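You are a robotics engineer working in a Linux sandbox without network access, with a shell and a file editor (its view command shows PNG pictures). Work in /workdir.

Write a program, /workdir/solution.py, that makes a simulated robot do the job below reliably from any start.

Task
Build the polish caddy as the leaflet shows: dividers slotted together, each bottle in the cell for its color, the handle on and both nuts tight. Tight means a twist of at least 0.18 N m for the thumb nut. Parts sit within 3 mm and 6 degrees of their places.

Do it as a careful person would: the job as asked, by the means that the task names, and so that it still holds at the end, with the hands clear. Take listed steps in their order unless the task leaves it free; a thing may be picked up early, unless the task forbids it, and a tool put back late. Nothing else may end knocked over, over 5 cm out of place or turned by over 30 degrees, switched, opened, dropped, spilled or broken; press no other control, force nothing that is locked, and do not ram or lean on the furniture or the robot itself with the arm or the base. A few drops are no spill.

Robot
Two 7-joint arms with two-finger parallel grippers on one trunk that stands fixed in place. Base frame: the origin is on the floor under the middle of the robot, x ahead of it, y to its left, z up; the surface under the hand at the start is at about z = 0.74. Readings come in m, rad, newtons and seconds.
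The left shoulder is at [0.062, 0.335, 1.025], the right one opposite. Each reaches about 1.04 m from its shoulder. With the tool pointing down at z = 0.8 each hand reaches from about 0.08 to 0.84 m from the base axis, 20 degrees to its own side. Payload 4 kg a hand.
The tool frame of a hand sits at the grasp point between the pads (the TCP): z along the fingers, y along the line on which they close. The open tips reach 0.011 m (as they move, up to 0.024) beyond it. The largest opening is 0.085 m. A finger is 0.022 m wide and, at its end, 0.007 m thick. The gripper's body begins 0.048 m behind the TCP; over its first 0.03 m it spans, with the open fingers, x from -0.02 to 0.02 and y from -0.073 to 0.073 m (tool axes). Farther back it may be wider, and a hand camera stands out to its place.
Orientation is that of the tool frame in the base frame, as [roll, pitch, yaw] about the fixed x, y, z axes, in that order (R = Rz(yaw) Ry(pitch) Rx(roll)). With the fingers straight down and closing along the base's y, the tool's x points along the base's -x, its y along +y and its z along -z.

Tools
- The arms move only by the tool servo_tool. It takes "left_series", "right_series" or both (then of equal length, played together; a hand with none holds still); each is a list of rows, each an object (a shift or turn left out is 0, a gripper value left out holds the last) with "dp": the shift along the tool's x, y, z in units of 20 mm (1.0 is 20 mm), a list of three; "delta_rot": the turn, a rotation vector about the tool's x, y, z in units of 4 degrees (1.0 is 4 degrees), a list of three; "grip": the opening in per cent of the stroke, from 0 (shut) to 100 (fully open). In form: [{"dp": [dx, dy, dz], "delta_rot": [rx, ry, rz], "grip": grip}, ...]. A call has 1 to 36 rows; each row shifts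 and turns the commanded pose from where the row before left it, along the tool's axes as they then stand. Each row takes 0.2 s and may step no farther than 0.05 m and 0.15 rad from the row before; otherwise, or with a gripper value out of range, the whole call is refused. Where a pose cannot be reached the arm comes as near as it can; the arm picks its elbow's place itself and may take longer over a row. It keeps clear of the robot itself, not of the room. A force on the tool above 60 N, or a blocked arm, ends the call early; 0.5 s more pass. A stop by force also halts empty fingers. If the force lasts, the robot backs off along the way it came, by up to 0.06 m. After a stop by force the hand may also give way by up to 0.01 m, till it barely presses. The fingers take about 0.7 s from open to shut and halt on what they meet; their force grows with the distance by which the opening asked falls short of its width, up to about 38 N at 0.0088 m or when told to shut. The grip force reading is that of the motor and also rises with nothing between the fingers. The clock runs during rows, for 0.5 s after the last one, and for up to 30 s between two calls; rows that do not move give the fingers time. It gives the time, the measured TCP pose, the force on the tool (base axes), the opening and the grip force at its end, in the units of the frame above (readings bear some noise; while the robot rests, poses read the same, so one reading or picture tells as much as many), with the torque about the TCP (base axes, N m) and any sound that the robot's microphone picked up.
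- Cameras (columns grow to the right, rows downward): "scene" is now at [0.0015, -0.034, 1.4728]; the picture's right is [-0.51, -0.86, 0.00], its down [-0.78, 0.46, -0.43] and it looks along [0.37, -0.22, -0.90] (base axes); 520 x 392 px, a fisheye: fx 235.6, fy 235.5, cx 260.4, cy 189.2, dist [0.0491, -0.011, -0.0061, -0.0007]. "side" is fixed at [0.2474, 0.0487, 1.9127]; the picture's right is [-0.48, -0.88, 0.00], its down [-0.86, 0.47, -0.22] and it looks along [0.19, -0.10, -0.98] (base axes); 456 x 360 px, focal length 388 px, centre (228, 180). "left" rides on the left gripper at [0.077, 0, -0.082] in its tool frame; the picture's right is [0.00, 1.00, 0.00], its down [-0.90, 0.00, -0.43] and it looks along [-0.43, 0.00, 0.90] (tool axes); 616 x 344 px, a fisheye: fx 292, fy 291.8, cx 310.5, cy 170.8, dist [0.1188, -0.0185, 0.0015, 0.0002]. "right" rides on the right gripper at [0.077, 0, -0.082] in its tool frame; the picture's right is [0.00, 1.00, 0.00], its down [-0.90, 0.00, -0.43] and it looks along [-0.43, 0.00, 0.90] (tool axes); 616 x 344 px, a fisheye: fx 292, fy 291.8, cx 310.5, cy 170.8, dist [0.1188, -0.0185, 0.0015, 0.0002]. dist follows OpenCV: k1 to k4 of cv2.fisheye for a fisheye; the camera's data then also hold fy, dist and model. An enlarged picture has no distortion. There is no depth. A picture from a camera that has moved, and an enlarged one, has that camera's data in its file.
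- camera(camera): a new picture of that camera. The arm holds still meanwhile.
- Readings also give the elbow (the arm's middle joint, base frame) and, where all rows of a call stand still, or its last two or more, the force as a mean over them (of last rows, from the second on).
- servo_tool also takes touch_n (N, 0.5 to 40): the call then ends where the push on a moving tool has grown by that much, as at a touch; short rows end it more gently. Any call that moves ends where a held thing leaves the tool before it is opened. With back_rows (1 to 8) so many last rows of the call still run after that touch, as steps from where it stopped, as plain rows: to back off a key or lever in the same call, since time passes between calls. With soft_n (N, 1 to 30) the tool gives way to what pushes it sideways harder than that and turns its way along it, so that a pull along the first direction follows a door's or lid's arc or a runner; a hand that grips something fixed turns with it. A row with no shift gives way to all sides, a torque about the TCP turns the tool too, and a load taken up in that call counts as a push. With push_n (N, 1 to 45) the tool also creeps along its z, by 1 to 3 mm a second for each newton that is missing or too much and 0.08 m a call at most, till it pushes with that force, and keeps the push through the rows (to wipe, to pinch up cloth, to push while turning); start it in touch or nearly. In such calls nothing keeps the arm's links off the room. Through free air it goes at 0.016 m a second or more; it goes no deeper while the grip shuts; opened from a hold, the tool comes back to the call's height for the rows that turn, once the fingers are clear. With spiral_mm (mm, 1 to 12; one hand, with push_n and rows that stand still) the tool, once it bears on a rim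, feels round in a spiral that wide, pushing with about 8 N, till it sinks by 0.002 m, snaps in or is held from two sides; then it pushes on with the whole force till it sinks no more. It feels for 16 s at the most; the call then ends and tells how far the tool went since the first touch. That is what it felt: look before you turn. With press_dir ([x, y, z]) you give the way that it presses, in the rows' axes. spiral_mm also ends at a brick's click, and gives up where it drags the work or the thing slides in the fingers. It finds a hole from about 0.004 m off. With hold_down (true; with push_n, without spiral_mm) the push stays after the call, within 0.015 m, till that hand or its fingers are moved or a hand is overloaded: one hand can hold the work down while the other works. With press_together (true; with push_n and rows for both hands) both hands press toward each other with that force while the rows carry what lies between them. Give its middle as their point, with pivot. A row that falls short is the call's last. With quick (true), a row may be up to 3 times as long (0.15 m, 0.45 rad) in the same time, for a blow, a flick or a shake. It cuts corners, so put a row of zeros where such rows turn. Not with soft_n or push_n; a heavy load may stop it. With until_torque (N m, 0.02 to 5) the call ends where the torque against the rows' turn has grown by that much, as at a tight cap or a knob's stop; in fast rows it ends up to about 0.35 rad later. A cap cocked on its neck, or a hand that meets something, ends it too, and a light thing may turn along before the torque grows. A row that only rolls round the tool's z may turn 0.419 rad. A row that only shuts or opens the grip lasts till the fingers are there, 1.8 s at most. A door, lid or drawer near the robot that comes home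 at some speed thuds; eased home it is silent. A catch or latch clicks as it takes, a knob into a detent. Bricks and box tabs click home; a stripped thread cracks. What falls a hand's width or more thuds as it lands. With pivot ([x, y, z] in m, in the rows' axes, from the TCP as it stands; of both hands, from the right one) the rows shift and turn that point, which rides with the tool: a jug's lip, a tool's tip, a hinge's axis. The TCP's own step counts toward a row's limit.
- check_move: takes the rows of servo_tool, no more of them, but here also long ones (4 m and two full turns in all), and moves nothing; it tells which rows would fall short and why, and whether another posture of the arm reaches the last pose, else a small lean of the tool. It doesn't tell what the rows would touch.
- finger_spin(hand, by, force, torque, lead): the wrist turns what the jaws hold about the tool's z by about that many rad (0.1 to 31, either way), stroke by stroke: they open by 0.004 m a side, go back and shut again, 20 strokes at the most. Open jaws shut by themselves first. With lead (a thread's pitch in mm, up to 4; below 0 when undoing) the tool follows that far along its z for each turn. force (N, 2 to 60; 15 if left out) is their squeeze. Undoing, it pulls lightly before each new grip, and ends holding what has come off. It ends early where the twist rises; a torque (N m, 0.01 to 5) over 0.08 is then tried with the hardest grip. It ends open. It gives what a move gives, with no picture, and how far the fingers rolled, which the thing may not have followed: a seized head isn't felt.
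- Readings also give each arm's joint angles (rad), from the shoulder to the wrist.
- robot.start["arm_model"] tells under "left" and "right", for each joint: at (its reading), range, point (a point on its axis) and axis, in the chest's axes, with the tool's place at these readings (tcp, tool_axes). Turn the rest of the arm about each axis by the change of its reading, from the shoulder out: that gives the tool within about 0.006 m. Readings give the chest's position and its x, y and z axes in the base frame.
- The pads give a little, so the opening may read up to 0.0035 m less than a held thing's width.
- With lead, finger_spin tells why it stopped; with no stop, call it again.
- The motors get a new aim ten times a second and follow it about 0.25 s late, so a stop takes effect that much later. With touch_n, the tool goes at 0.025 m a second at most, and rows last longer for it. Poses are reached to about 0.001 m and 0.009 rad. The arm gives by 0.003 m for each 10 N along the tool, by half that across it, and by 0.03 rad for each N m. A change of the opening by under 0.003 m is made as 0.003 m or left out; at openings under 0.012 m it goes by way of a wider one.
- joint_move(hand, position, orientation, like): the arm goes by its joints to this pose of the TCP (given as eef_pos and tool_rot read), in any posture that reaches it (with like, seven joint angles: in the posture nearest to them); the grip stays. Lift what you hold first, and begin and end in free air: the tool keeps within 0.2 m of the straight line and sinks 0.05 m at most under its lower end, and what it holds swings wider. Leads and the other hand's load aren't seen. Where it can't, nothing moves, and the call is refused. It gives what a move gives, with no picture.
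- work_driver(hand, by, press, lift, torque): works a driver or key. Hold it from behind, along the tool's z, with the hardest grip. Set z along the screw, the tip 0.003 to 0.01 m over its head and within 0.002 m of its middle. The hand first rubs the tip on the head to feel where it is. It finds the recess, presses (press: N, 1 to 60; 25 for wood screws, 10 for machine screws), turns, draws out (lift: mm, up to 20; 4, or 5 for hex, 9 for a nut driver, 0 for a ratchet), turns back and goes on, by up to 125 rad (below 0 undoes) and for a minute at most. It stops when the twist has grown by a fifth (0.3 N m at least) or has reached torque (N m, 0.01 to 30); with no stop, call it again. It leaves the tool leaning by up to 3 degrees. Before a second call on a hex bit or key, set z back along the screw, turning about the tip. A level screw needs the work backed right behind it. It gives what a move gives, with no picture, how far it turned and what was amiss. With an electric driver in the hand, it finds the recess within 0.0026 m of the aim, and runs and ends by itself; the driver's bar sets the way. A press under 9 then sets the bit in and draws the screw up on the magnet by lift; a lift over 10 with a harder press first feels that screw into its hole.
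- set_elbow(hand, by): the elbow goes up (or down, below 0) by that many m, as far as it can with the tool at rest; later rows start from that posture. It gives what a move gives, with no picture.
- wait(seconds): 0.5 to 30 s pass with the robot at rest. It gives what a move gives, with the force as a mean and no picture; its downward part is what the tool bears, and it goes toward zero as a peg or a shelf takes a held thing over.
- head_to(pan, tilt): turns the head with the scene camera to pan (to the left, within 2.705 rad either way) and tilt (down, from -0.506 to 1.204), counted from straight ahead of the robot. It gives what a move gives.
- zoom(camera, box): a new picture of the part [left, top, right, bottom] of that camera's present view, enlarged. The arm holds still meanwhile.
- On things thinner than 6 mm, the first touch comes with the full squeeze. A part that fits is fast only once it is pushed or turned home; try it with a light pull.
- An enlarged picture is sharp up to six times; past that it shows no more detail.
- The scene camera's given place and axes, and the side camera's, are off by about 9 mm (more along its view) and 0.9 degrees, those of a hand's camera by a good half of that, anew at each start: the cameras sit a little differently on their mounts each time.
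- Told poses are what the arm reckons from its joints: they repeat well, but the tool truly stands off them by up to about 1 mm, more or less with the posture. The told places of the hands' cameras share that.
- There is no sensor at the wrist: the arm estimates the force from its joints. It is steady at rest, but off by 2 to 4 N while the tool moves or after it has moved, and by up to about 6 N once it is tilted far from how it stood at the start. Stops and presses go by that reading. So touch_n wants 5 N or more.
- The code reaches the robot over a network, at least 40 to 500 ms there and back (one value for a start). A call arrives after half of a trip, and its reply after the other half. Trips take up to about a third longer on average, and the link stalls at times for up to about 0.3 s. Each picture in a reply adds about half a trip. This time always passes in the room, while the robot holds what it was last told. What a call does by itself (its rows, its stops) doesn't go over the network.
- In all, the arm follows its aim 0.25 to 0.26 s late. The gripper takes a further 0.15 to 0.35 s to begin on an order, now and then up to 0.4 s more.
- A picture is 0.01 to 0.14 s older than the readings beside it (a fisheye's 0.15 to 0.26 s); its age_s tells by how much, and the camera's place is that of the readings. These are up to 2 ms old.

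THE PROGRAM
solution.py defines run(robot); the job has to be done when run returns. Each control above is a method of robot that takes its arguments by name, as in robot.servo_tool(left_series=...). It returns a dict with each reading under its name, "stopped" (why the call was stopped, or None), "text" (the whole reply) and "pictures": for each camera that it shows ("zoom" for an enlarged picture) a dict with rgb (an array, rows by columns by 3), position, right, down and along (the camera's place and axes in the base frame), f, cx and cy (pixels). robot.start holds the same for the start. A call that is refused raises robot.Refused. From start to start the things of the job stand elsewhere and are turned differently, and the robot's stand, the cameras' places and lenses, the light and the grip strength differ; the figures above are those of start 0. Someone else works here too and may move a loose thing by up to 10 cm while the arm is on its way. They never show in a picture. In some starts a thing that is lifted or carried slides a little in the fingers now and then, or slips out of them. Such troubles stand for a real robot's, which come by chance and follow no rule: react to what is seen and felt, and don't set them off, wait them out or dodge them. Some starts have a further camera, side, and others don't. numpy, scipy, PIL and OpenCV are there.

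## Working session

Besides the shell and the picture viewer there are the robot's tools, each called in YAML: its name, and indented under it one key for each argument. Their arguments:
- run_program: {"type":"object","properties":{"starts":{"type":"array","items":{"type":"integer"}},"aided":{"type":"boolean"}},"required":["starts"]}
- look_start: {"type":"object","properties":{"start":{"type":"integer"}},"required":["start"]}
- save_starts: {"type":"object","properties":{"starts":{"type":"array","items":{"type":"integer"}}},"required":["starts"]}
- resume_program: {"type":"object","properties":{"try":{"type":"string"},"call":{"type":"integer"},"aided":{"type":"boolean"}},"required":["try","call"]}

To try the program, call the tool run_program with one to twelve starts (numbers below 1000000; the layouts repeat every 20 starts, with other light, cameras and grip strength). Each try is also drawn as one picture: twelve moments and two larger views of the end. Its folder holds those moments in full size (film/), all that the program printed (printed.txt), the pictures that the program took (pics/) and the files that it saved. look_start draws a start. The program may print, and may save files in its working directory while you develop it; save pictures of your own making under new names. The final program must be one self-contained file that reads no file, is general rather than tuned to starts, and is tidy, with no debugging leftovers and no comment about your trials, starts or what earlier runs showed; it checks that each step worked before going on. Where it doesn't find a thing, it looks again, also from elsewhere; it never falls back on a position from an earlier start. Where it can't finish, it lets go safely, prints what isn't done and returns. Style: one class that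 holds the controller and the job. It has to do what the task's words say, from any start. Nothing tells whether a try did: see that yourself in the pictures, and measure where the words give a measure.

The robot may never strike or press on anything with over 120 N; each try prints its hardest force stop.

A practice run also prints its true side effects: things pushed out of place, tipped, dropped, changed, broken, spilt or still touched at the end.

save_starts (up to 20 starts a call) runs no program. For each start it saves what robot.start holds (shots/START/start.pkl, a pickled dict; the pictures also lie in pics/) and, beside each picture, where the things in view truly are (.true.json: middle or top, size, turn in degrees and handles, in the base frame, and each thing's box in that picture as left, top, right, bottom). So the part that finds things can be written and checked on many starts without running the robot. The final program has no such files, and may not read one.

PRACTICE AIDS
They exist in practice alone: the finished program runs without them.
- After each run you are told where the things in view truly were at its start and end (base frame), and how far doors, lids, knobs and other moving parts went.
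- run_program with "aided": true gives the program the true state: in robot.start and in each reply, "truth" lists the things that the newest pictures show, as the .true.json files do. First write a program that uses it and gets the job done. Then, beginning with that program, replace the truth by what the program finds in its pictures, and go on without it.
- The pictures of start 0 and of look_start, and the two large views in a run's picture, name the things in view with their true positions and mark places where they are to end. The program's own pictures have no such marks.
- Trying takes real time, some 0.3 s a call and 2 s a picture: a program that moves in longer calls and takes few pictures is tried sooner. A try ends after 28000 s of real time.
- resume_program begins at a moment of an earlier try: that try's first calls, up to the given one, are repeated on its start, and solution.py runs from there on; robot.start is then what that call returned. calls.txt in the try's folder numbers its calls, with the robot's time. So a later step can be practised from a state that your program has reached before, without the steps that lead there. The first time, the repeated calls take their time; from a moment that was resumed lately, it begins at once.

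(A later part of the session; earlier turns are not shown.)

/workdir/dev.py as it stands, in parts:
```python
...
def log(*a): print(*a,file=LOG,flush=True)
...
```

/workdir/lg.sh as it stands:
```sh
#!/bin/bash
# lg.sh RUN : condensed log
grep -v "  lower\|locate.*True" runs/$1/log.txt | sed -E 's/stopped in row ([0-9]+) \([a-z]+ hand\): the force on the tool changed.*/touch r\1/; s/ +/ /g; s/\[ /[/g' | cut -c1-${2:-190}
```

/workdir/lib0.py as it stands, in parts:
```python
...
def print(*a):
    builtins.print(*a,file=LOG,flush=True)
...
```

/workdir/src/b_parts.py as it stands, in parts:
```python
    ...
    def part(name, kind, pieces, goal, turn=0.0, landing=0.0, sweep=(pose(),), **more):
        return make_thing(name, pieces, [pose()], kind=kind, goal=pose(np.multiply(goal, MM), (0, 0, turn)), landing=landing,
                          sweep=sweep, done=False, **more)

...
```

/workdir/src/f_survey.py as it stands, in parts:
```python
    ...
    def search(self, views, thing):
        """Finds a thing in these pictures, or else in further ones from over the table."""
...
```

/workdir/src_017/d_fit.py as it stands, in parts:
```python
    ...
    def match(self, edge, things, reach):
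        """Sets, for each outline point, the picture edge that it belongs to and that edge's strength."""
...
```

View /workdir/v/t.jpg

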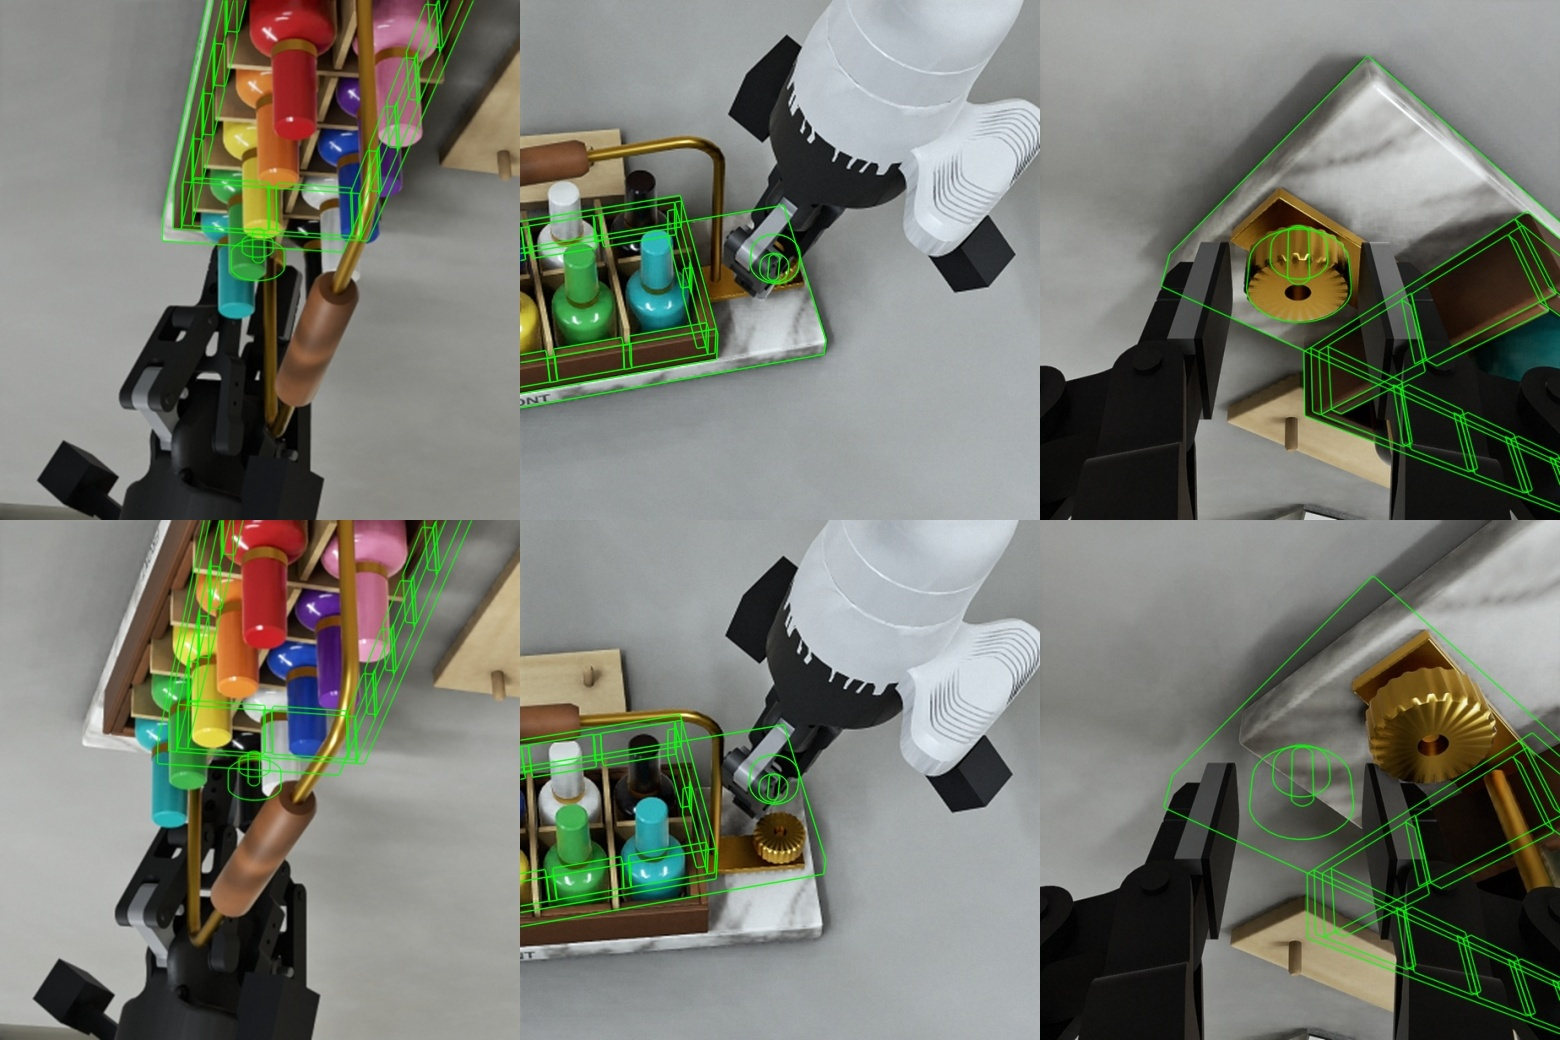

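```bash
cd /workdir; cat > u13.py <<'EOF'
import re,sys,glob
for s in sys.argv[2:]:
    L=open(f'runs/{sys.argv[1]}_start{s}/log.txt').read().split('\n'); part=''
    for i,l in enumerate(L):
        if m:=re.match(r'PLAN #\d+ t\d+ (.*) at .*?\) (\w+) lean (\d+)',l): part=m[1][-9:]+' '+m[2][0]+m[3]
        if 'insert' in l and 'divider ' in part+' ' and 'long' not in part:
            g=[x for x in L[max(i-14,0):i] if 'gauge' in x]
            rel=lambda x:' '.join(f'{float(v):5.1f}' for v in re.search(r'rel \[(.*)\]',x)[1].split())
            low=[x for x in L[max(i-14,0):i] if 'lower' in x]
            print(s,part[6:],re.search(r'\[(\d+)\]',g[-1])[1],l.split()[2][0],'|',rel(g[-1]),'| slide',' '.join(f'{float(v):5.1f}' for v in re.search(r'body \S+ \[(.*?)\]',g[-1])[1].split()[:5]))
EOF
python3 u13.py 022 3 4 10 12
```

```text
3 der l10 6 T |   0.2   0.3  20.5   0.0   0.2   0.2 | slide   0.0   0.0  -0.1  -0.1  -0.2
3 r 1 l0 13 F |   0.6  -0.6  23.4  -0.2  -2.0   0.0 | slide  -0.2   0.1  -0.1  -0.1   1.6
3 r 1 l0 16 F |   1.2  -0.3  23.5  -0.0  -1.9   0.1 | slide  -0.0   0.1  -0.1  -0.3   1.1
3 r 1 l0 19 F |   0.7  -0.9  24.0  -0.3  -1.6   0.2 | slide  -0.3   0.1   0.3  -0.1   1.0
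3 r 1 l0 23 F |   0.7  -0.7  23.6  -0.1  -2.0   0.4 | slide  -0.3  -0.1   0.2  -0.1   1.5
3 r 1 l0 26 T |  -0.0   0.1  21.2   0.1   0.3   0.3 | slide   0.2   0.0  -0.2   0.2  -0.1
3 r 2 l0 33 F |   1.4  -0.4  22.4   0.0  -1.9   0.0 | slide  -0.2  -0.1   1.2   0.0   1.7
3 r 2 l0 36 F |   1.7  -1.1  23.1  -0.6  -2.8  -0.1 | slide  -0.4  -0.0   1.1  -0.1   2.0
3 r 2 l0 39 T |   0.3  -0.3  19.6  -0.1  -0.5  -0.0 | slide  -0.1  -0.0   0.4   0.0   0.6
3 r 3 r0 46 T |  -0.2   0.2  20.3  -0.1   0.0   0.1 | slide  -0.2   0.0   0.0  -0.1   0.1
4 der l0 6 T |  -0.1  -0.2  19.9   0.2   0.1  -0.1 | slide  -0.0   0.0  -0.0   0.1  -0.0
4 r 1 l0 13 T |   0.6   0.2  19.6   0.2  -0.0   0.4 | slide  -0.0   0.1   0.2   0.2  -0.1
4 r 2 l0 20 T |   0.3   0.4  19.6   0.3  -0.1   0.3 | slide   0.1   0.1   0.1   0.1  -0.1
4 r 3 l0 27 F |   0.8  -0.2  24.6  -0.2  -0.5  -0.2 | slide  -0.1  -0.1   0.0   0.2  -0.2
4 r 3 l0 30 F |   0.8  -0.3  24.2   0.3  -1.3  -0.3 | slide  -0.4  -0.0  -0.3   0.1   1.1
4 r 3 l0 33 F |  -0.2   0.5  24.8   0.4  -0.1  -0.1 | slide  -0.0   0.0  -0.2   0.1   0.2
4 r 3 l0 37 T |  -0.3  -0.5  20.3  -0.2   0.2   0.1 | slide  -0.0   0.0   0.2   0.2  -0.3
4 r 4 l0 44 T |  -0.4   0.0  19.3   0.1   0.2  -0.1 | slide  -0.2  -0.1   0.2   0.2  -0.2
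10 der l10 6 T |   0.3  -0.8  21.3  -0.2   0.7   0.2 | slide   0.1   0.1  -0.4  -0.1  -0.4
10 r 1 l0 13 T |  -0.6   0.2  20.1  -0.1   0.3   0.1 | slide  -0.1   0.0  -0.0  -0.1  -0.0
10 r 2 l0 20 F |   1.4  -0.5  24.3  -0.1  -1.5   0.1 | slide  -0.2  -0.1   1.1  -0.0   1.3
10 r 2 l0 23 T |  -0.5   0.2  19.8   0.3  -0.3  -0.2 | slide  -0.1  -0.0   0.5   0.0   0.5
10 r 3 r0 30 F |   0.1   0.3  24.2   0.2  -0.3   0.3 | slide  -0.2   0.1  -0.3   0.0  -0.3
10 r 3 r0 33 F |   1.0  -0.1  23.9  -0.2  -0.8   0.1 | slide  -0.1   0.1  -0.4  -0.2  -0.2
10 r 3 r0 36 F |   1.0   0.1  24.2  -0.5  -0.6   0.2 | slide  -0.1   0.1  -0.6  -0.1   0.1
10 r 3 r0 40 T |  -0.4   0.3  20.3   0.2   0.2   0.1 | slide  -0.1   0.1  -0.1   0.2  -0.1
10 r 4 r0 47 F |   1.0   0.0  23.8  -0.2  -0.7  -0.4 | slide  -0.3   0.0   0.0  -0.3   0.3
10 r 4 r0 50 F |   0.2   0.2  24.1  -0.3  -0.1   0.0 | slide  -0.3   0.2   0.4  -0.3   0.3
10 r 4 r0 53 F |   0.7   0.2  23.9  -0.0  -0.6  -0.0 | slide  -0.1   0.0   0.2  -0.2   0.0
10 r 4 r0 57 T |  -0.1   0.0  19.9   0.1  -0.0   0.0 | slide   0.0   0.3   0.3  -0.1  -0.1
12 der l0 6 T |   0.4  -0.3  20.7  -0.4   0.0  -0.0 | slide  -0.1  -0.1  -0.2  -0.4   0.1
12 r 1 l0 13 T |  -0.7   0.0  19.1   0.5   0.2  -0.1 | slide  -0.6   0.2   0.8   0.4  -0.3
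12 r 2 l0 20 T |   0.2  -0.3  20.5  -0.2   0.6   0.3 | slide  -0.0   0.1  -0.4   0.1  -0.5
12 r 3 r0 27 F |   0.8  -0.4  22.7   0.4  -2.2  -0.1 | slide  -0.2   0.1  -0.4   0.1   1.6
12 r 3 r0 30 F |   0.3  -0.0  22.1  -0.6  -1.2  -0.3 | slide  -0.9   0.1   0.8  -0.2   0.4
12 r 3 r0 33 F |   0.9   0.5  22.4  -0.2  -2.3   0.1 | slide  -0.1   0.0  -0.4   0.1   1.6
12 r 3 r0 37 T |   0.2  -0.1  20.7  -0.5  -0.3   0.2 | slide   0.1   0.1  -0.1  -0.3  -0.0
12 r 4 r0 44 F |   1.0  -0.1  22.3  -0.0  -2.1  -0.1 | slide  -0.6   0.1  -0.5   0.1   1.6
12 r 4 r0 47 T |  -0.3   0.5  20.4   0.2   0.3   0.3 | slide   0.1   0.1  -0.3   0.1  -0.3
```

```bash
cd /workdir; cat > u14.py <<'EOF'
import re,sys,glob,numpy as np
np.set_printoptions(precision=2,suppress=True,linewidth=200)
R={}
for f in glob.glob(f'runs/{sys.argv[1]}_start*/log.txt'):
    L=open(f).read().split('\n'); part=''
    num=lambda s:np.array(s.split(),float)
    for i,l in enumerate(L):
        if m:=re.match(r'PLAN #\d+ t\d+ (.*) at .*?\) (\w+) lean (\d+)',l): part=m[1].split()[0]; hand=m[2]
        if 'insert' in l and part in('short','long'):
            j=max(k for k in range(i) if 'gauge' in L[k]); j2=max(k for k in range(j) if 'gauge' in L[k])
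            low=[num(re.search(r'\[(.*)\]',x)[1]) for x in L[j2:j] if 'lower' in x]
            if len(low)!=4: continue
            rel=num(re.search(r'rel \[(.*)\]',L[j])[1]); sl=num(re.search(r'body \S+ \[(.*?)\]',L[j])[1]); bs=num(re.search(r'base \S+ \[(.*?)\]',L[j])[1])
            R.setdefault((part,rel[2]<21.8),[]).append(np.r_[low[2][[0,1,3,4,5]],low[3][[0,1]],rel[[0,1,4]],sl[[0,1]],bs[:2]])
print('step3 x y rx ry rz | step4 x y | rel x y pitch | slide x y | base')
for k,v in sorted(R.items()):
    v=np.array(v); print(k,len(v)); print('  ',v.mean(0)); print('  ',v.std(0))
print(np.array(R['short',False])[:,:7])
EOF
python3 u14.py 022
```

```text
step3 x y rx ry rz | step4 x y | rel x y pitch | slide x y | base
('long', np.True_) 13
   [-0.21 -0.06 -0.06 -0.03 -0.05  0.16  0.22  0.35 -0.06 -0.07  0.15 -0.    0.01 -0.08]
   [0.56 0.55 0.2  0.19 0.2  0.39 0.31 0.46 0.35 0.62 0.2  0.05 0.16 0.13]
('short', np.False_) 25
   [ 0.26 -0.08  0.06 -0.06  0.01  0.08  0.11  0.84 -0.23 -1.26 -0.22  0.03 -0.04 -0.09]
   [0.35 0.46 0.19 0.17 0.21 0.38 0.43 0.46 0.44 0.77 0.22 0.08 0.21 0.34]
('short', np.True_) 50
   [ 0.02 -0.08 -0.01 -0.05  0.02 -0.11  0.01 -0.05  0.02 -0.09 -0.08  0.04 -0.02 -0.  ]
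   [0.39 0.45 0.2  0.2  0.24 0.36 0.27 0.41 0.33 0.55 0.25 0.08 0.21 0.26]
[[ 0.29  0.32  0.26  0.17 -0.3   0.2  -0.1 ]
 [-0.65  0.5   0.16  0.29  0.3  -0.09  0.74]
 [ 0.27 -0.01  0.13 -0.05 -0.27  0.42  0.09]
 [ 0.33 -0.94  0.03 -0.12  0.3   0.11  0.5 ]
 [ 0.29 -0.11  0.48  0.02  0.15 -0.32  0.48]
 [ 0.61  0.4   0.01 -0.37  0.38 -0.05  0.49]
 [ 0.01  0.34 -0.09 -0.01 -0.06 -0.36  0.73]
 [ 0.42 -0.14  0.24 -0.02  0.14 -0.35  0.84]
 [-0.03 -0.39 -0.01  0.05 -0.34  0.48  0.41]
 [ 0.4   0.05 -0.17 -0.15  0.11  0.34  0.45]
 [ 0.49 -1.17 -0.2  -0.12 -0.02 -0.21  0.24]
 [-0.07 -0.01  0.09 -0.13 -0.11 -0.61 -0.57]
 [ 0.12 -0.6   0.11 -0.11 -0.11 -0.73 -0.6 ]
 [ 0.47 -0.44  0.35  0.04 -0.11  0.17 -0.42]
 [ 0.66  0.43 -0.25 -0.46 -0.07  0.21  0.1 ]
 [ 1.06  0.05 -0.23 -0.21 -0.    1.08  0.13]
 [ 0.56 -0.53  0.26 -0.16 -0.18  0.06 -0.  ]
 [ 0.64 -0.06  0.2  -0.34 -0.06  0.06  0.28]
 [ 0.5   0.55  0.01  0.23  0.02  0.52  0.64]
 [ 0.1  -0.71  0.03 -0.02 -0.12 -0.05 -0.06]
 [ 0.16  0.24  0.05 -0.14 -0.04  0.13 -0.14]
 [ 0.2   0.56  0.14 -0.07  0.31  0.33 -0.23]
 [ 0.09  0.17 -0.27 -0.03  0.31  0.45 -0.45]
 [-0.23 -0.46  0.03  0.03 -0.25  0.13 -0.58]
 [-0.27 -0.15  0.11  0.11  0.26 -0.02 -0.26]]
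```

```bash
cd /workdir; ./lg.sh 022_start3 200 | sed -n '/PLAN.*divider 4/,$p' | head -12 | sed -E 's/; the commanded.*//'; ./lg.sh 022_start5 200 | sed -n '/PLAN.*nut 1/,$p' | head -14; python3 - <<'EOF'
import cv2,glob,numpy as np
def g(s,n): return cv2.imread(glob.glob(f'runs/022_start{s}/{n:03d}_*.jpg')[0])[:,:1560]
print([x[-28:] for x in sorted(glob.glob('runs/022_start3/04[89]*.jpg')+glob.glob('runs/022_start3/05[0-2]*.jpg'))])
EOF
```

```text
PLAN #377 t435 short divider 4 at (385.8,236.8,8.0,-72.6) right lean 0 effort 4.8 
 [49] #382 confirm rack True 0.59/200 moved [0.1 -0.03 -0.38]
 [50] #385 confirm rack True 0.90/183 moved [-0.01 0.15 0.06]
 #388 pick False 0.0
 #389 t460 right z87.4 hd107 w0.0 F[0.6, 1.0, -0.9] T[-0.01, 0.17, -0.14] stopped in row 1 (right hand): the held thing left the tool
 TRUTH 389 short divider [0.385, 0.232, 0.767] -73.0 11
 TRAVEL right False [-486.65 159.18 597.55 38.61 9.91 146.97] [44. 63. -40. 55. 37. 74. 29.]
 rest right [44. 63. -40. 55. 37. 73. 29.] [44. 63. -40. 54. 37. 74. 30.]
 [51] #396 confirm handle's stand False 0.38/742 moved [-0. -0. 0.]
 [52] #396 confirm short divider 4 False 0.44/22 moved [-0. 0. 0.]
 [53] #396 confirm pink bottle False 0.09/64 moved [-0. 0. 0.]
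 [54] #396 confirm purple bottle False 0.15/102 moved [0. 0. 0.]
PLAN #794 t1235 nut 1 at (597.0,207.3,-0.0,11.6) left lean 15 effort 4.8 
 [106] #799 confirm nut 1 True 0.58/148 moved [-1.65 0.16 0.05]
 [107] #802 confirm nut 1 True 0.60/144 moved [-0.35 0.42 0.3 ]
 #805 pick True 0.026
 [108] #812 gauge ok base 0.81/613 [-0.66 -1.35 0.56 -0.17] body 0.44/67 [0.93 0.08 -1.46 0. -0.01 -0. ] rel [1.67 1.32 53.23 -0.31 -0.19 -0.19]
 [109] #819 gauge ok base 0.81/590 [-0.02 -0.28 0.69 0.07] body 0.75/43 [0.05 0.07 -2.04 -0.02 -0.02 0. ] rel [1.11 1.02 24.94 -0.35 -0.25 -0.26]
 #823 t1286 left z59.9 hd-111 w26.0 F[0.9, 0.3, 0.7] T[-0.07, 0.05, 0.17] touch r3
 #823 insert False height 16.1
 [110] #828 gauge ok base 0.79/604 [-0.16 0.04 0.55 -0.01] body 0.63/66 [2.44 0.03 -2.42 0. -0.04 -0. ] rel [3.08 -0.12 53.55 0.08 0.32 0.27]
 [111] #835 gauge ok base 0.82/578 [0.22 -0. 0.58 0.05] body 0.80/39 [-1.64 0.1 1.45 0.01 0.01 -0. ] rel [-2. -0.68 21.1 -0.1 -0.15 -0.01]
 #839 t1303 left z59.6 hd-111 w26.0 F[1.3, 0.8, -0.3] T[0.07, -0.06, 0.33] touch r2
 #839 insert False height 16.6
 [112] #844 gauge ok base 0.77/622 [0.29 0.16 0.63 -0.06] body 0.66/68 [2.1 0.23 -2.22 -0. -0.03 0. ] rel [2.19 -0.01 53.54 0.35 -0.11 0.04]
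 [113] #851 gauge ok base 0.82/573 [-0.38 0.01 0.71 0.04] body 0.75/38 [-1.89 0.01 1.9 0.02 0.02 -0.01] rel [-1.6 -0.26 20.75 0.3 -0.05 0.02]
['runs/022_start3/048_over.jpg', '_start3/049_confirm_rack.jpg', '_start3/050_confirm_rack.jpg', "1_confirm_handle's_stand.jpg", '_confirm_short_divider_4.jpg']
```

```bash
cd /workdir && ls && wc -l src/*.py dev.py && cat mk.sh && cat src/a_head.py src/b_parts.py
```

```text
data
dev.py
e1.py
e10.py
e2.py
e3.py
e4.py
e5.py
e6.py
e7.py
e8.py
e9.py
ev.py
geo.py
he0.npy
he0b.npy
lg.sh
lib0.py
log.txt
mk.sh
mos.py
off.py
pics
runs
shape.py
shots
solution.py
src
src_017
src_old1
start0
t1.py
t10.py
t11.py
t2.py
t3.py
t4.py
t5.py
t6.py
t7.py
t8.py
t9.py
u1.py
u10.py
u11.py
u12.py
u13.py
u14.py
u2.py
u3.py
u4.py
u5.py
u6.py
u7.py
u8.py
u9.py
v
x1.py
x_nut.py
x_tq.py
  178 src/a_head.py
  127 src/b_parts.py
  176 src/c_move.py
  167 src/d_fit.py
  139 src/e_find.py
  127 src/f_survey.py
   55 src/g_plan.py
  215 src/h_job.py
    4 src/z_run.py
   89 dev.py
 1277 total
#!/bin/bash
cd /workdir
if [ "$1" = final ]; then cat src/[a-z]_*.py > solution.py; else cat src/[a-y]_*.py dev.py $1 > solution.py; fi
python3 -m pyflakes solution.py 2>/dev/null; python3 -c "import solution"; wc -l solution.py
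"""Builds the polish caddy: dividers, bottles by colour, handle, two thumb nuts.

Every part is known as a few convex pieces. A part is located by fitting the outline of these
pieces to enlarged pictures; a held part is fitted together with the base that takes it, and the
hand is corrected until the two line up. Lengths are in metres, poses are 4 x 4 matrices.
"""
from functools import lru_cache, partial
from itertools import takewhile
from types import SimpleNamespace as Record

import cv2
import numpy as np
from scipy.ndimage import gaussian_filter1d
from scipy.optimize import linear_sum_assignment
from scipy.spatial import ConvexHull
from scipy.spatial.transform import Rotation

MM, DEG = 1e-3, np.pi / 180
HANDS = ("left", "right")
TABLE = 0.74
UPPER_ARM, FOREARM, WRIST, STROKE = 0.4208, 0.3144, 0.3095, 0.085
TINT = np.array([[1, -0.5, 0.08], [0, 1, 0.08], [-1, -0.5, 0.08]])
COLOURS = {  # as they look on a table of 140 grey
    "table": (140, 140, 140), "marble": (190, 190, 195), "paper": (195, 195, 195), "robot": (30, 30, 30),
    "walnut": (100, 66, 50), "groove": (30, 22, 18), "wood": (162, 141, 106), "brass": (125, 90, 26),
    "pink": (181, 118, 153), "purple": (74, 35, 116), "blue": (35, 62, 151), "white": (197, 196, 203),
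    "black": (19, 18, 18), "red": (137, 30, 31), "orange": (178, 97, 45), "yellow": (193, 174, 67),
    "green": (52, 128, 59), "teal": (38, 135, 141)}
MAP_X, MAP_Y = np.arange(0, 1.2, MM), np.arange(-1, 0.9, MM)
CELL = 4 * MM
GRID_X, GRID_Y = np.arange(0.14, 0.98, CELL), np.arange(-0.85, 0.7, CELL)
THREAD = 1 * MM  # per turn
TIGHT = 0.2  # N m
MARGINS = (1, 3, 5, 8, 12)  # mm of room round the hand
BACK_ROW = ("pink", "purple", "blue", "white", "black")  # from the left, as seen from the base's FRONT print
FRONT_ROW = ("red", "orange", "yellow", "green", "teal")


def pose(position=(0, 0, 0), turn=(0, 0, 0)):
    """A pose from a position and a rotation vector or matrix."""
    matrix = np.eye(4)
    matrix[:3, :3] = turn if np.ndim(turn) == 2 else Rotation.from_rotvec(turn).as_matrix()
    matrix[:3, 3] = position
    return matrix


def place(frame, points):
    return np.asarray(points, float) @ frame[:3, :3].T + frame[:3, 3]


def between(first, second):
    """Shift and rotation vector that lead from one pose to another, in the first one's axes."""
    step = np.linalg.inv(first) @ second
    return np.r_[step[:3, 3], Rotation.from_matrix(step[:3, :3]).as_rotvec()]


def wrap(angle, period=2 * np.pi):
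    return (angle + period / 2) % period - period / 2


def bearing(vector):
    return np.arctan2(vector[1], vector[0])


def piece(stuff, points):
    """A convex piece of one material."""
    points = np.asarray(points, float)
    planes = np.unique(np.round(ConvexHull(points).equations, 6), axis=0)
    return Record(stuff=stuff, points=points, planes=planes)


def block(stuff, xs, ys, zs, bevel=0.0):
    """A box with bevelled edges, from its ranges in mm."""
    ends = np.sort([xs, ys, zs], axis=1)
    inset = [bevel * (1 - np.eye(3)[k]) for k in range(3 if bevel else 1)]
    corners = [ends[[0, 1, 2], side] + (1 - 2 * np.array(side)) * cut
               for side in np.ndindex(2, 2, 2) for cut in inset]
    return piece(stuff, np.array(corners) * MM)


def lathe(stuff, profile, start=(0, 0, 0), axis=(0, 0, 1), sides=28):
    """A turned piece, from (radius, distance along the axis) pairs in mm."""
    axis = np.array(axis) / np.linalg.norm(axis)
    across = np.linalg.svd(axis[None])[2][1:]
    angles = np.arange(sides) * 2 * np.pi / sides
    ring = np.c_[np.cos(angles), np.sin(angles)] @ across
    return piece(stuff, np.vstack([start + radius * ring + along * axis for radius, along in profile]) * MM)


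def rod(stuff, radius, start, end, sides=16):
    axis = np.subtract(end, start)
    return lathe(stuff, [(radius, 0), (radius, np.linalg.norm(axis))], start, axis, sides)


def stance(position, heading, lean=(0, 0, 0)):
    """A tool pose: fingers down and the camera side at a heading, then leaned by a rotation vector."""
    return pose(position, (Rotation.from_rotvec(lean) * Rotation.from_euler("xz", (np.pi, heading))).as_matrix())


def attitude(tool):
    """Heading and lean of a tool pose."""
    axis = np.array([tool[1, 2], -tool[0, 2], 0])
    lean = axis / max(np.linalg.norm(axis), 1e-9) * np.arctan2(np.linalg.norm(axis), -tool[2, 2])
    return bearing(Rotation.from_rotvec(-lean).apply(tool[:3, 0])), lean


def camera_pose(picture):
    axes = np.column_stack([picture[key] for key in ("right", "down", "along")])
    return pose(picture["position"], Rotation.from_matrix(axes).as_matrix())


def relief(things, xs, ys):
    """The height of the things' tops above the table, over a grid."""
    heights = np.zeros((len(xs), len(ys)), np.float32)
    for thing in things:
        for part in thing.pieces:
            points, (a, b, c, d) = place(thing.pose, part.points), (part.planes @ np.linalg.inv(thing.pose)).T
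            i, j = (slice(*np.searchsorted(line, (ends.min(), ends.max()))) for line, ends in zip((xs, ys), points.T))
            c = np.where(np.abs(c) < 1e-9, 1e-9, c)
            cut = -(a * xs[i, None, None] + b * ys[j, None] + d) / c
            top, bottom = np.where(c > 0, cut, np.inf).min(2), np.where(c > 0, -np.inf, cut).max(2)
            heights[i, j] = np.maximum(heights[i, j], np.where(top > bottom, top - TABLE, 0))
    return heights


def widen(image, cells):
    return cv2.dilate(image, cv2.getStructuringElement(cv2.MORPH_ELLIPSE, (2 * cells + 1,) * 2))


def moved(pieces, frame):
    return [Record(stuff=part.stuff, points=place(frame, part.points), planes=part.planes @ np.linalg.inv(frame))
            for part in pieces]


def play(shift, turn):
    """How far a pose may be off along (mm) and about (degrees) its own axes."""
    return np.r_[np.broadcast_to(shift, 3) * MM, np.broadcast_to(turn, 3) * DEG]


def cloud(pieces, spacing):
    """Points on the surfaces of the pieces."""
    clouds = []
    for part in pieces:
        lines = [np.linspace(ends.min(), ends.max(), int(np.ptp(ends) / spacing) + 2) for ends in part.points.T]
        grid = np.stack(np.meshgrid(*lines), 3).reshape(-1, 3)
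        depth = (grid @ part.planes[:, :3].T + part.planes[:, 3]).max(1)
        clouds.append(grid[(depth < 0.3 * MM) & (depth > -0.7 * spacing)])
    return np.vstack(clouds)


def lifted(frame, height):
    return pose((0, 0, height)) @ frame


def spins(count, span=2 * np.pi, first=0.0):
    """Poses turned about z in even steps."""
    return [pose(turn=(0, 0, first + span * k / count)) for k in range(count)]


def climb(score, frame, size):
    """Slides and turns a pose on the table while its score rises."""
    best = score(frame)
    for step in np.repeat([16 * MM, 8 * MM, 4 * MM], 6):
        for x, y, turn in np.vstack([np.eye(3), -np.eye(3)]) * (step, step, step / max(size, 0.1)):
            trial = pose(frame[:3, 3] + (x, y, 0), pose(turn=(0, 0, turn))[:3, :3] @ frame[:3, :3])
            if (value := score(trial)) > best:
                best, frame = value, trial
    return frame


def corners(pieces):
    points = np.vstack([part.points for part in pieces])
    return points[ConvexHull(points).vertices]


def flat(frame, height=TABLE):
    """This pose, set level at a height."""
    return pose((*frame[:2, 3], height), (0, 0, bearing(frame[:3, 0])))


def base_pieces():
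    """Marble plate with its walnut frame and two studs; x runs along it, the front is at -y."""
    pieces = [block("marble", (-168, 168), (-47.5, 47.5), (0, 14), 0.5)]
    for side in (-1, 1):
        pieces.append(block("walnut", (-107.5, 107.5), (43.5 * side, 47.5 * side), (14, 38), 0.4))
        pieces.append(block("walnut", (103.5 * side, 107.5 * side), (-43.5, 43.5), (14, 38), 0.4))
        for ends in ((-103.5, -62), (-58, -22), (-18, 18), (22, 58), (62, 103.5)):
            pieces.append(block("walnut", ends, (38.7 * side, 43.5 * side), (14, 38), 0.4))
        for ends in ((-38.5, -2), (2, 38.5)):
            pieces.append(block("walnut", (98.6 * side, 103.5 * side), ends, (14, 38), 0.4))
        pieces += [block("groove", (x - 2, x + 2), (43.3 * side, 43.5 * side), (14, 37)) for x in (-60, -20, 20, 60)]
        pieces.append(block("groove", (103.3 * side, 103.5 * side), (-2, 2), (14, 37)))
        pieces.append(lathe("brass", [(2.9, 14), (2.9, 30), (1.9, 31)], (150 * side, 0, 0)))
    return pieces


def leaflet_pieces():
    """A sheet that leans back toward +y."""
    corners = [(x, y + back, z) for x in (-210, 210) for y, z in ((0, 2), (151, 264)) for back in (0, 2)]
    return [piece("paper", np.array(corners) * MM)]


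def rack_pieces():
    rails = [block("wood", (-105, 105), (row + 2 * side, row + 8 * side), (8, 20), 0.4)
             for row in (-50, 0, 50) for side in (-1, 1)]
    return [block("wood", (-110, 110), (-70, 70), (0, 8), 0.4)] + rails


def strip_pieces():
    pegs = [rod("wood", 3, (x, 0, 8), (x, 0, 20)) for x in (-150, 150)]
    return [block("wood", (-170, 170), (-25, 25), (0, 8), 0.4)] + pegs


def long_divider_pieces():
    pieces = [block("wood", (-103, 103), (-1.5, 1.5), (0, 19))]
    for left, right in ((-103, -62), (-58, -22), (-18, 18), (22, 58), (62, 103)):
        corners = [(left, 19), (right, 19), (left, 35.5), (right, 35.5),
                   (left + 1.8 * (left > -100), 38), (right - 1.8 * (right < 100), 38)]
        pieces.append(piece("wood", [np.array([x, y, z]) * MM for x, z in corners for y in (-1.5, 1.5)]))
    return pieces


def short_divider_pieces():
    legs = [block("wood", (2 * side, 43 * side), (-1.5, 1.5), (0, 19)) for side in (-1, 1)]
    return legs + [block("wood", (-43, 43), (-1.5, 1.5), (19, 38))]


def bottle_pieces(colour):
    return [lathe(colour, [(13.5, 0), (15.8, 1.2), (16.5, 3.5), (16.5, 34), (14.5, 38), (8.6, 42)]),
            lathe("brass", [(8.6, 42), (8.6, 47)]), lathe(colour, [(8.6, 47), (8, 76), (7, 77)])]


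def handle_pieces():
    pieces = [lathe("walnut", [(7, -50), (8.9, -48), (8.9, 48), (7, 50)], (0, 0, 125), (1, 0, 0))]
    bend = [(96 + 20 * np.cos(a), 105 + 20 * np.sin(a)) for a in np.linspace(0, np.pi / 2, 4)]
    line = np.array([(x, 0, z) for x, z in [(116, 4)] + bend + [(50, 125)]])
    for side in (-1, 1):
        pieces.append(block("brass", (110.3 * side, 163.5 * side), (-10.9, 10.9), (0, 4), 0.3))
        pieces += [rod("brass", 2.8, a * (side, 1, 1), b * (side, 1, 1)) for a, b in zip(line, line[1:])]
    return pieces


def nut_pieces():
    return [lathe("brass", [(7.8, 0), (7.8, 5)]), lathe("brass", [(12.3, 5), (13.3, 6), (13.3, 15), (12.3, 16)])]


def gripper_pieces(width):
    """The hand in its tool frame, at this opening."""
    gap = width / 2 / MM
    tip = np.sqrt(57 ** 2 - (gap - 5.5) ** 2) - 32.5
    pieces = [block("robot", (-20, 20), (-73, 73), (-90, -48)), block("robot", (-36, 36), (-38, 38), (-140, -80)),
              block("robot", (-58, 97), (-17, 17), (-124, -85)), block("robot", (-46, 46), (-46, 46), (-300, -140))]
    for side in (-1, 1):
        for half, thick, span in ((11.5, 7.5, (tip - 6, tip)), (11.5, 14, (tip - 38, tip - 6)), (20, 38, (-48, tip - 36))):
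            pieces.append(block("robot", (-half, half), (gap * side, (gap + thick) * side), span))
    return pieces


@lru_cache(maxsize=None)
def hand_cloud(width):
    return np.vstack([cloud([part], max(3 * MM, np.ptp(part.points, axis=0).max() / 18)) for part in gripper_pieces(width)])


def grasp(point, pad, pitch=0, roll=0):
    """The tool's pose in a part's frame: the pads, this far (mm) beyond the TCP, meet a point of the part."""
    lean = pose(turn=(roll * DEG, 0, 0)) @ pose(turn=(0, pitch * DEG, 0))
    return stance(np.multiply(point, MM), 0) @ lean @ pose((0, 0, -pad * MM))


def make_thing(name, pieces, postures, **more):
    """Something that stands on the table in one of these postures, or on another thing, at an offset."""
    return Record(**{**dict(name=name, pieces=pieces, postures=postures, pose=None, on=None, offset=None), **more})


def make_parts(rack, strip):
    """The parts in the leaflet's order.

    goal: the part's pose on the base. depth: how far it slides in. landing: how far above it comes to rest.
    width and opening: of the fingers when they hold it and when they come for it.
    sway: how many degrees it may turn in them, about the tool's x and y.
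    """
    def part(name, kind, pieces, goal, turn=0.0, landing=0.0, sweep=(pose(),), **more):
        return make_thing(name, pieces, [pose()], kind=kind, goal=pose(np.multiply(goal, MM), (0, 0, turn)), landing=landing,
                          sweep=sweep, done=False, **more)

    pitches = range(-40, 41, 10)
    divider = dict(on=rack, symmetries=spins(2), depth=24 * MM, width=3 * MM, opening=24 * MM, sway=(1, 8))
    parts = [part("long divider", "divider", long_divider_pieces(), (0, 0, 14), **divider, offset=pose((0, 0.05, 0.008)),
                  grasps=[grasp((40, 0, 29), 14, pitch) for pitch in pitches])]
    parts += [part(f"short divider {k + 1}", "divider", short_divider_pieces(), (40 * k - 60, 0, 14), np.pi / 2, **divider,
                   offset=pose((0.058 * (-1) ** k, -0.05 * (k // 2), 0.008)),
                   grasps=[grasp((along, 0, 29), 14, pitch) for along in (-19, 19) for pitch in pitches])
              for k in range(4)]
    parts += [part(f"{colour} bottle", "bottle", bottle_pieces(colour), (40 * k - 80, y, 14),
                   symmetries=spins(24), depth=38 * MM, width=16.6 * MM, opening=50 * MM, sway=(3, 5),
                   grasps=[grasp((0, 0, 64), 13, pitch) for pitch in (-30, -15, 0, 10, 20, 30, 40, 50)])
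              for row, y in ((BACK_ROW, 20), (FRONT_ROW, -20)) for k, colour in enumerate(row)]
    parts.append(part("handle", "handle", handle_pieces(), (0, 0, 14), on=strip, offset=pose((0, 0, 0.008)),
                      symmetries=spins(2), depth=17 * MM, width=17.6 * MM, opening=50 * MM, sway=(3, 3),
                      grasps=[grasp((0, 0, 125), 8, pitch, roll) for pitch in (-20, 0, 20) for roll in (-20, 0, 20)]))
    parts += [part(f"nut {k + 1}", "nut", nut_pieces(), (x, 0, 18), sweep=spins(3, 75 * DEG, -25 * DEG),
                   symmetries=spins(36), depth=13 * MM, landing=6.5 * MM, width=26.2 * MM, opening=55 * MM, sway=(0.5, 0.5),
                   grasps=[grasp((0, 0, 11.5), 18, -15)])
              for k, x in enumerate((150, -150))]
    return parts
```

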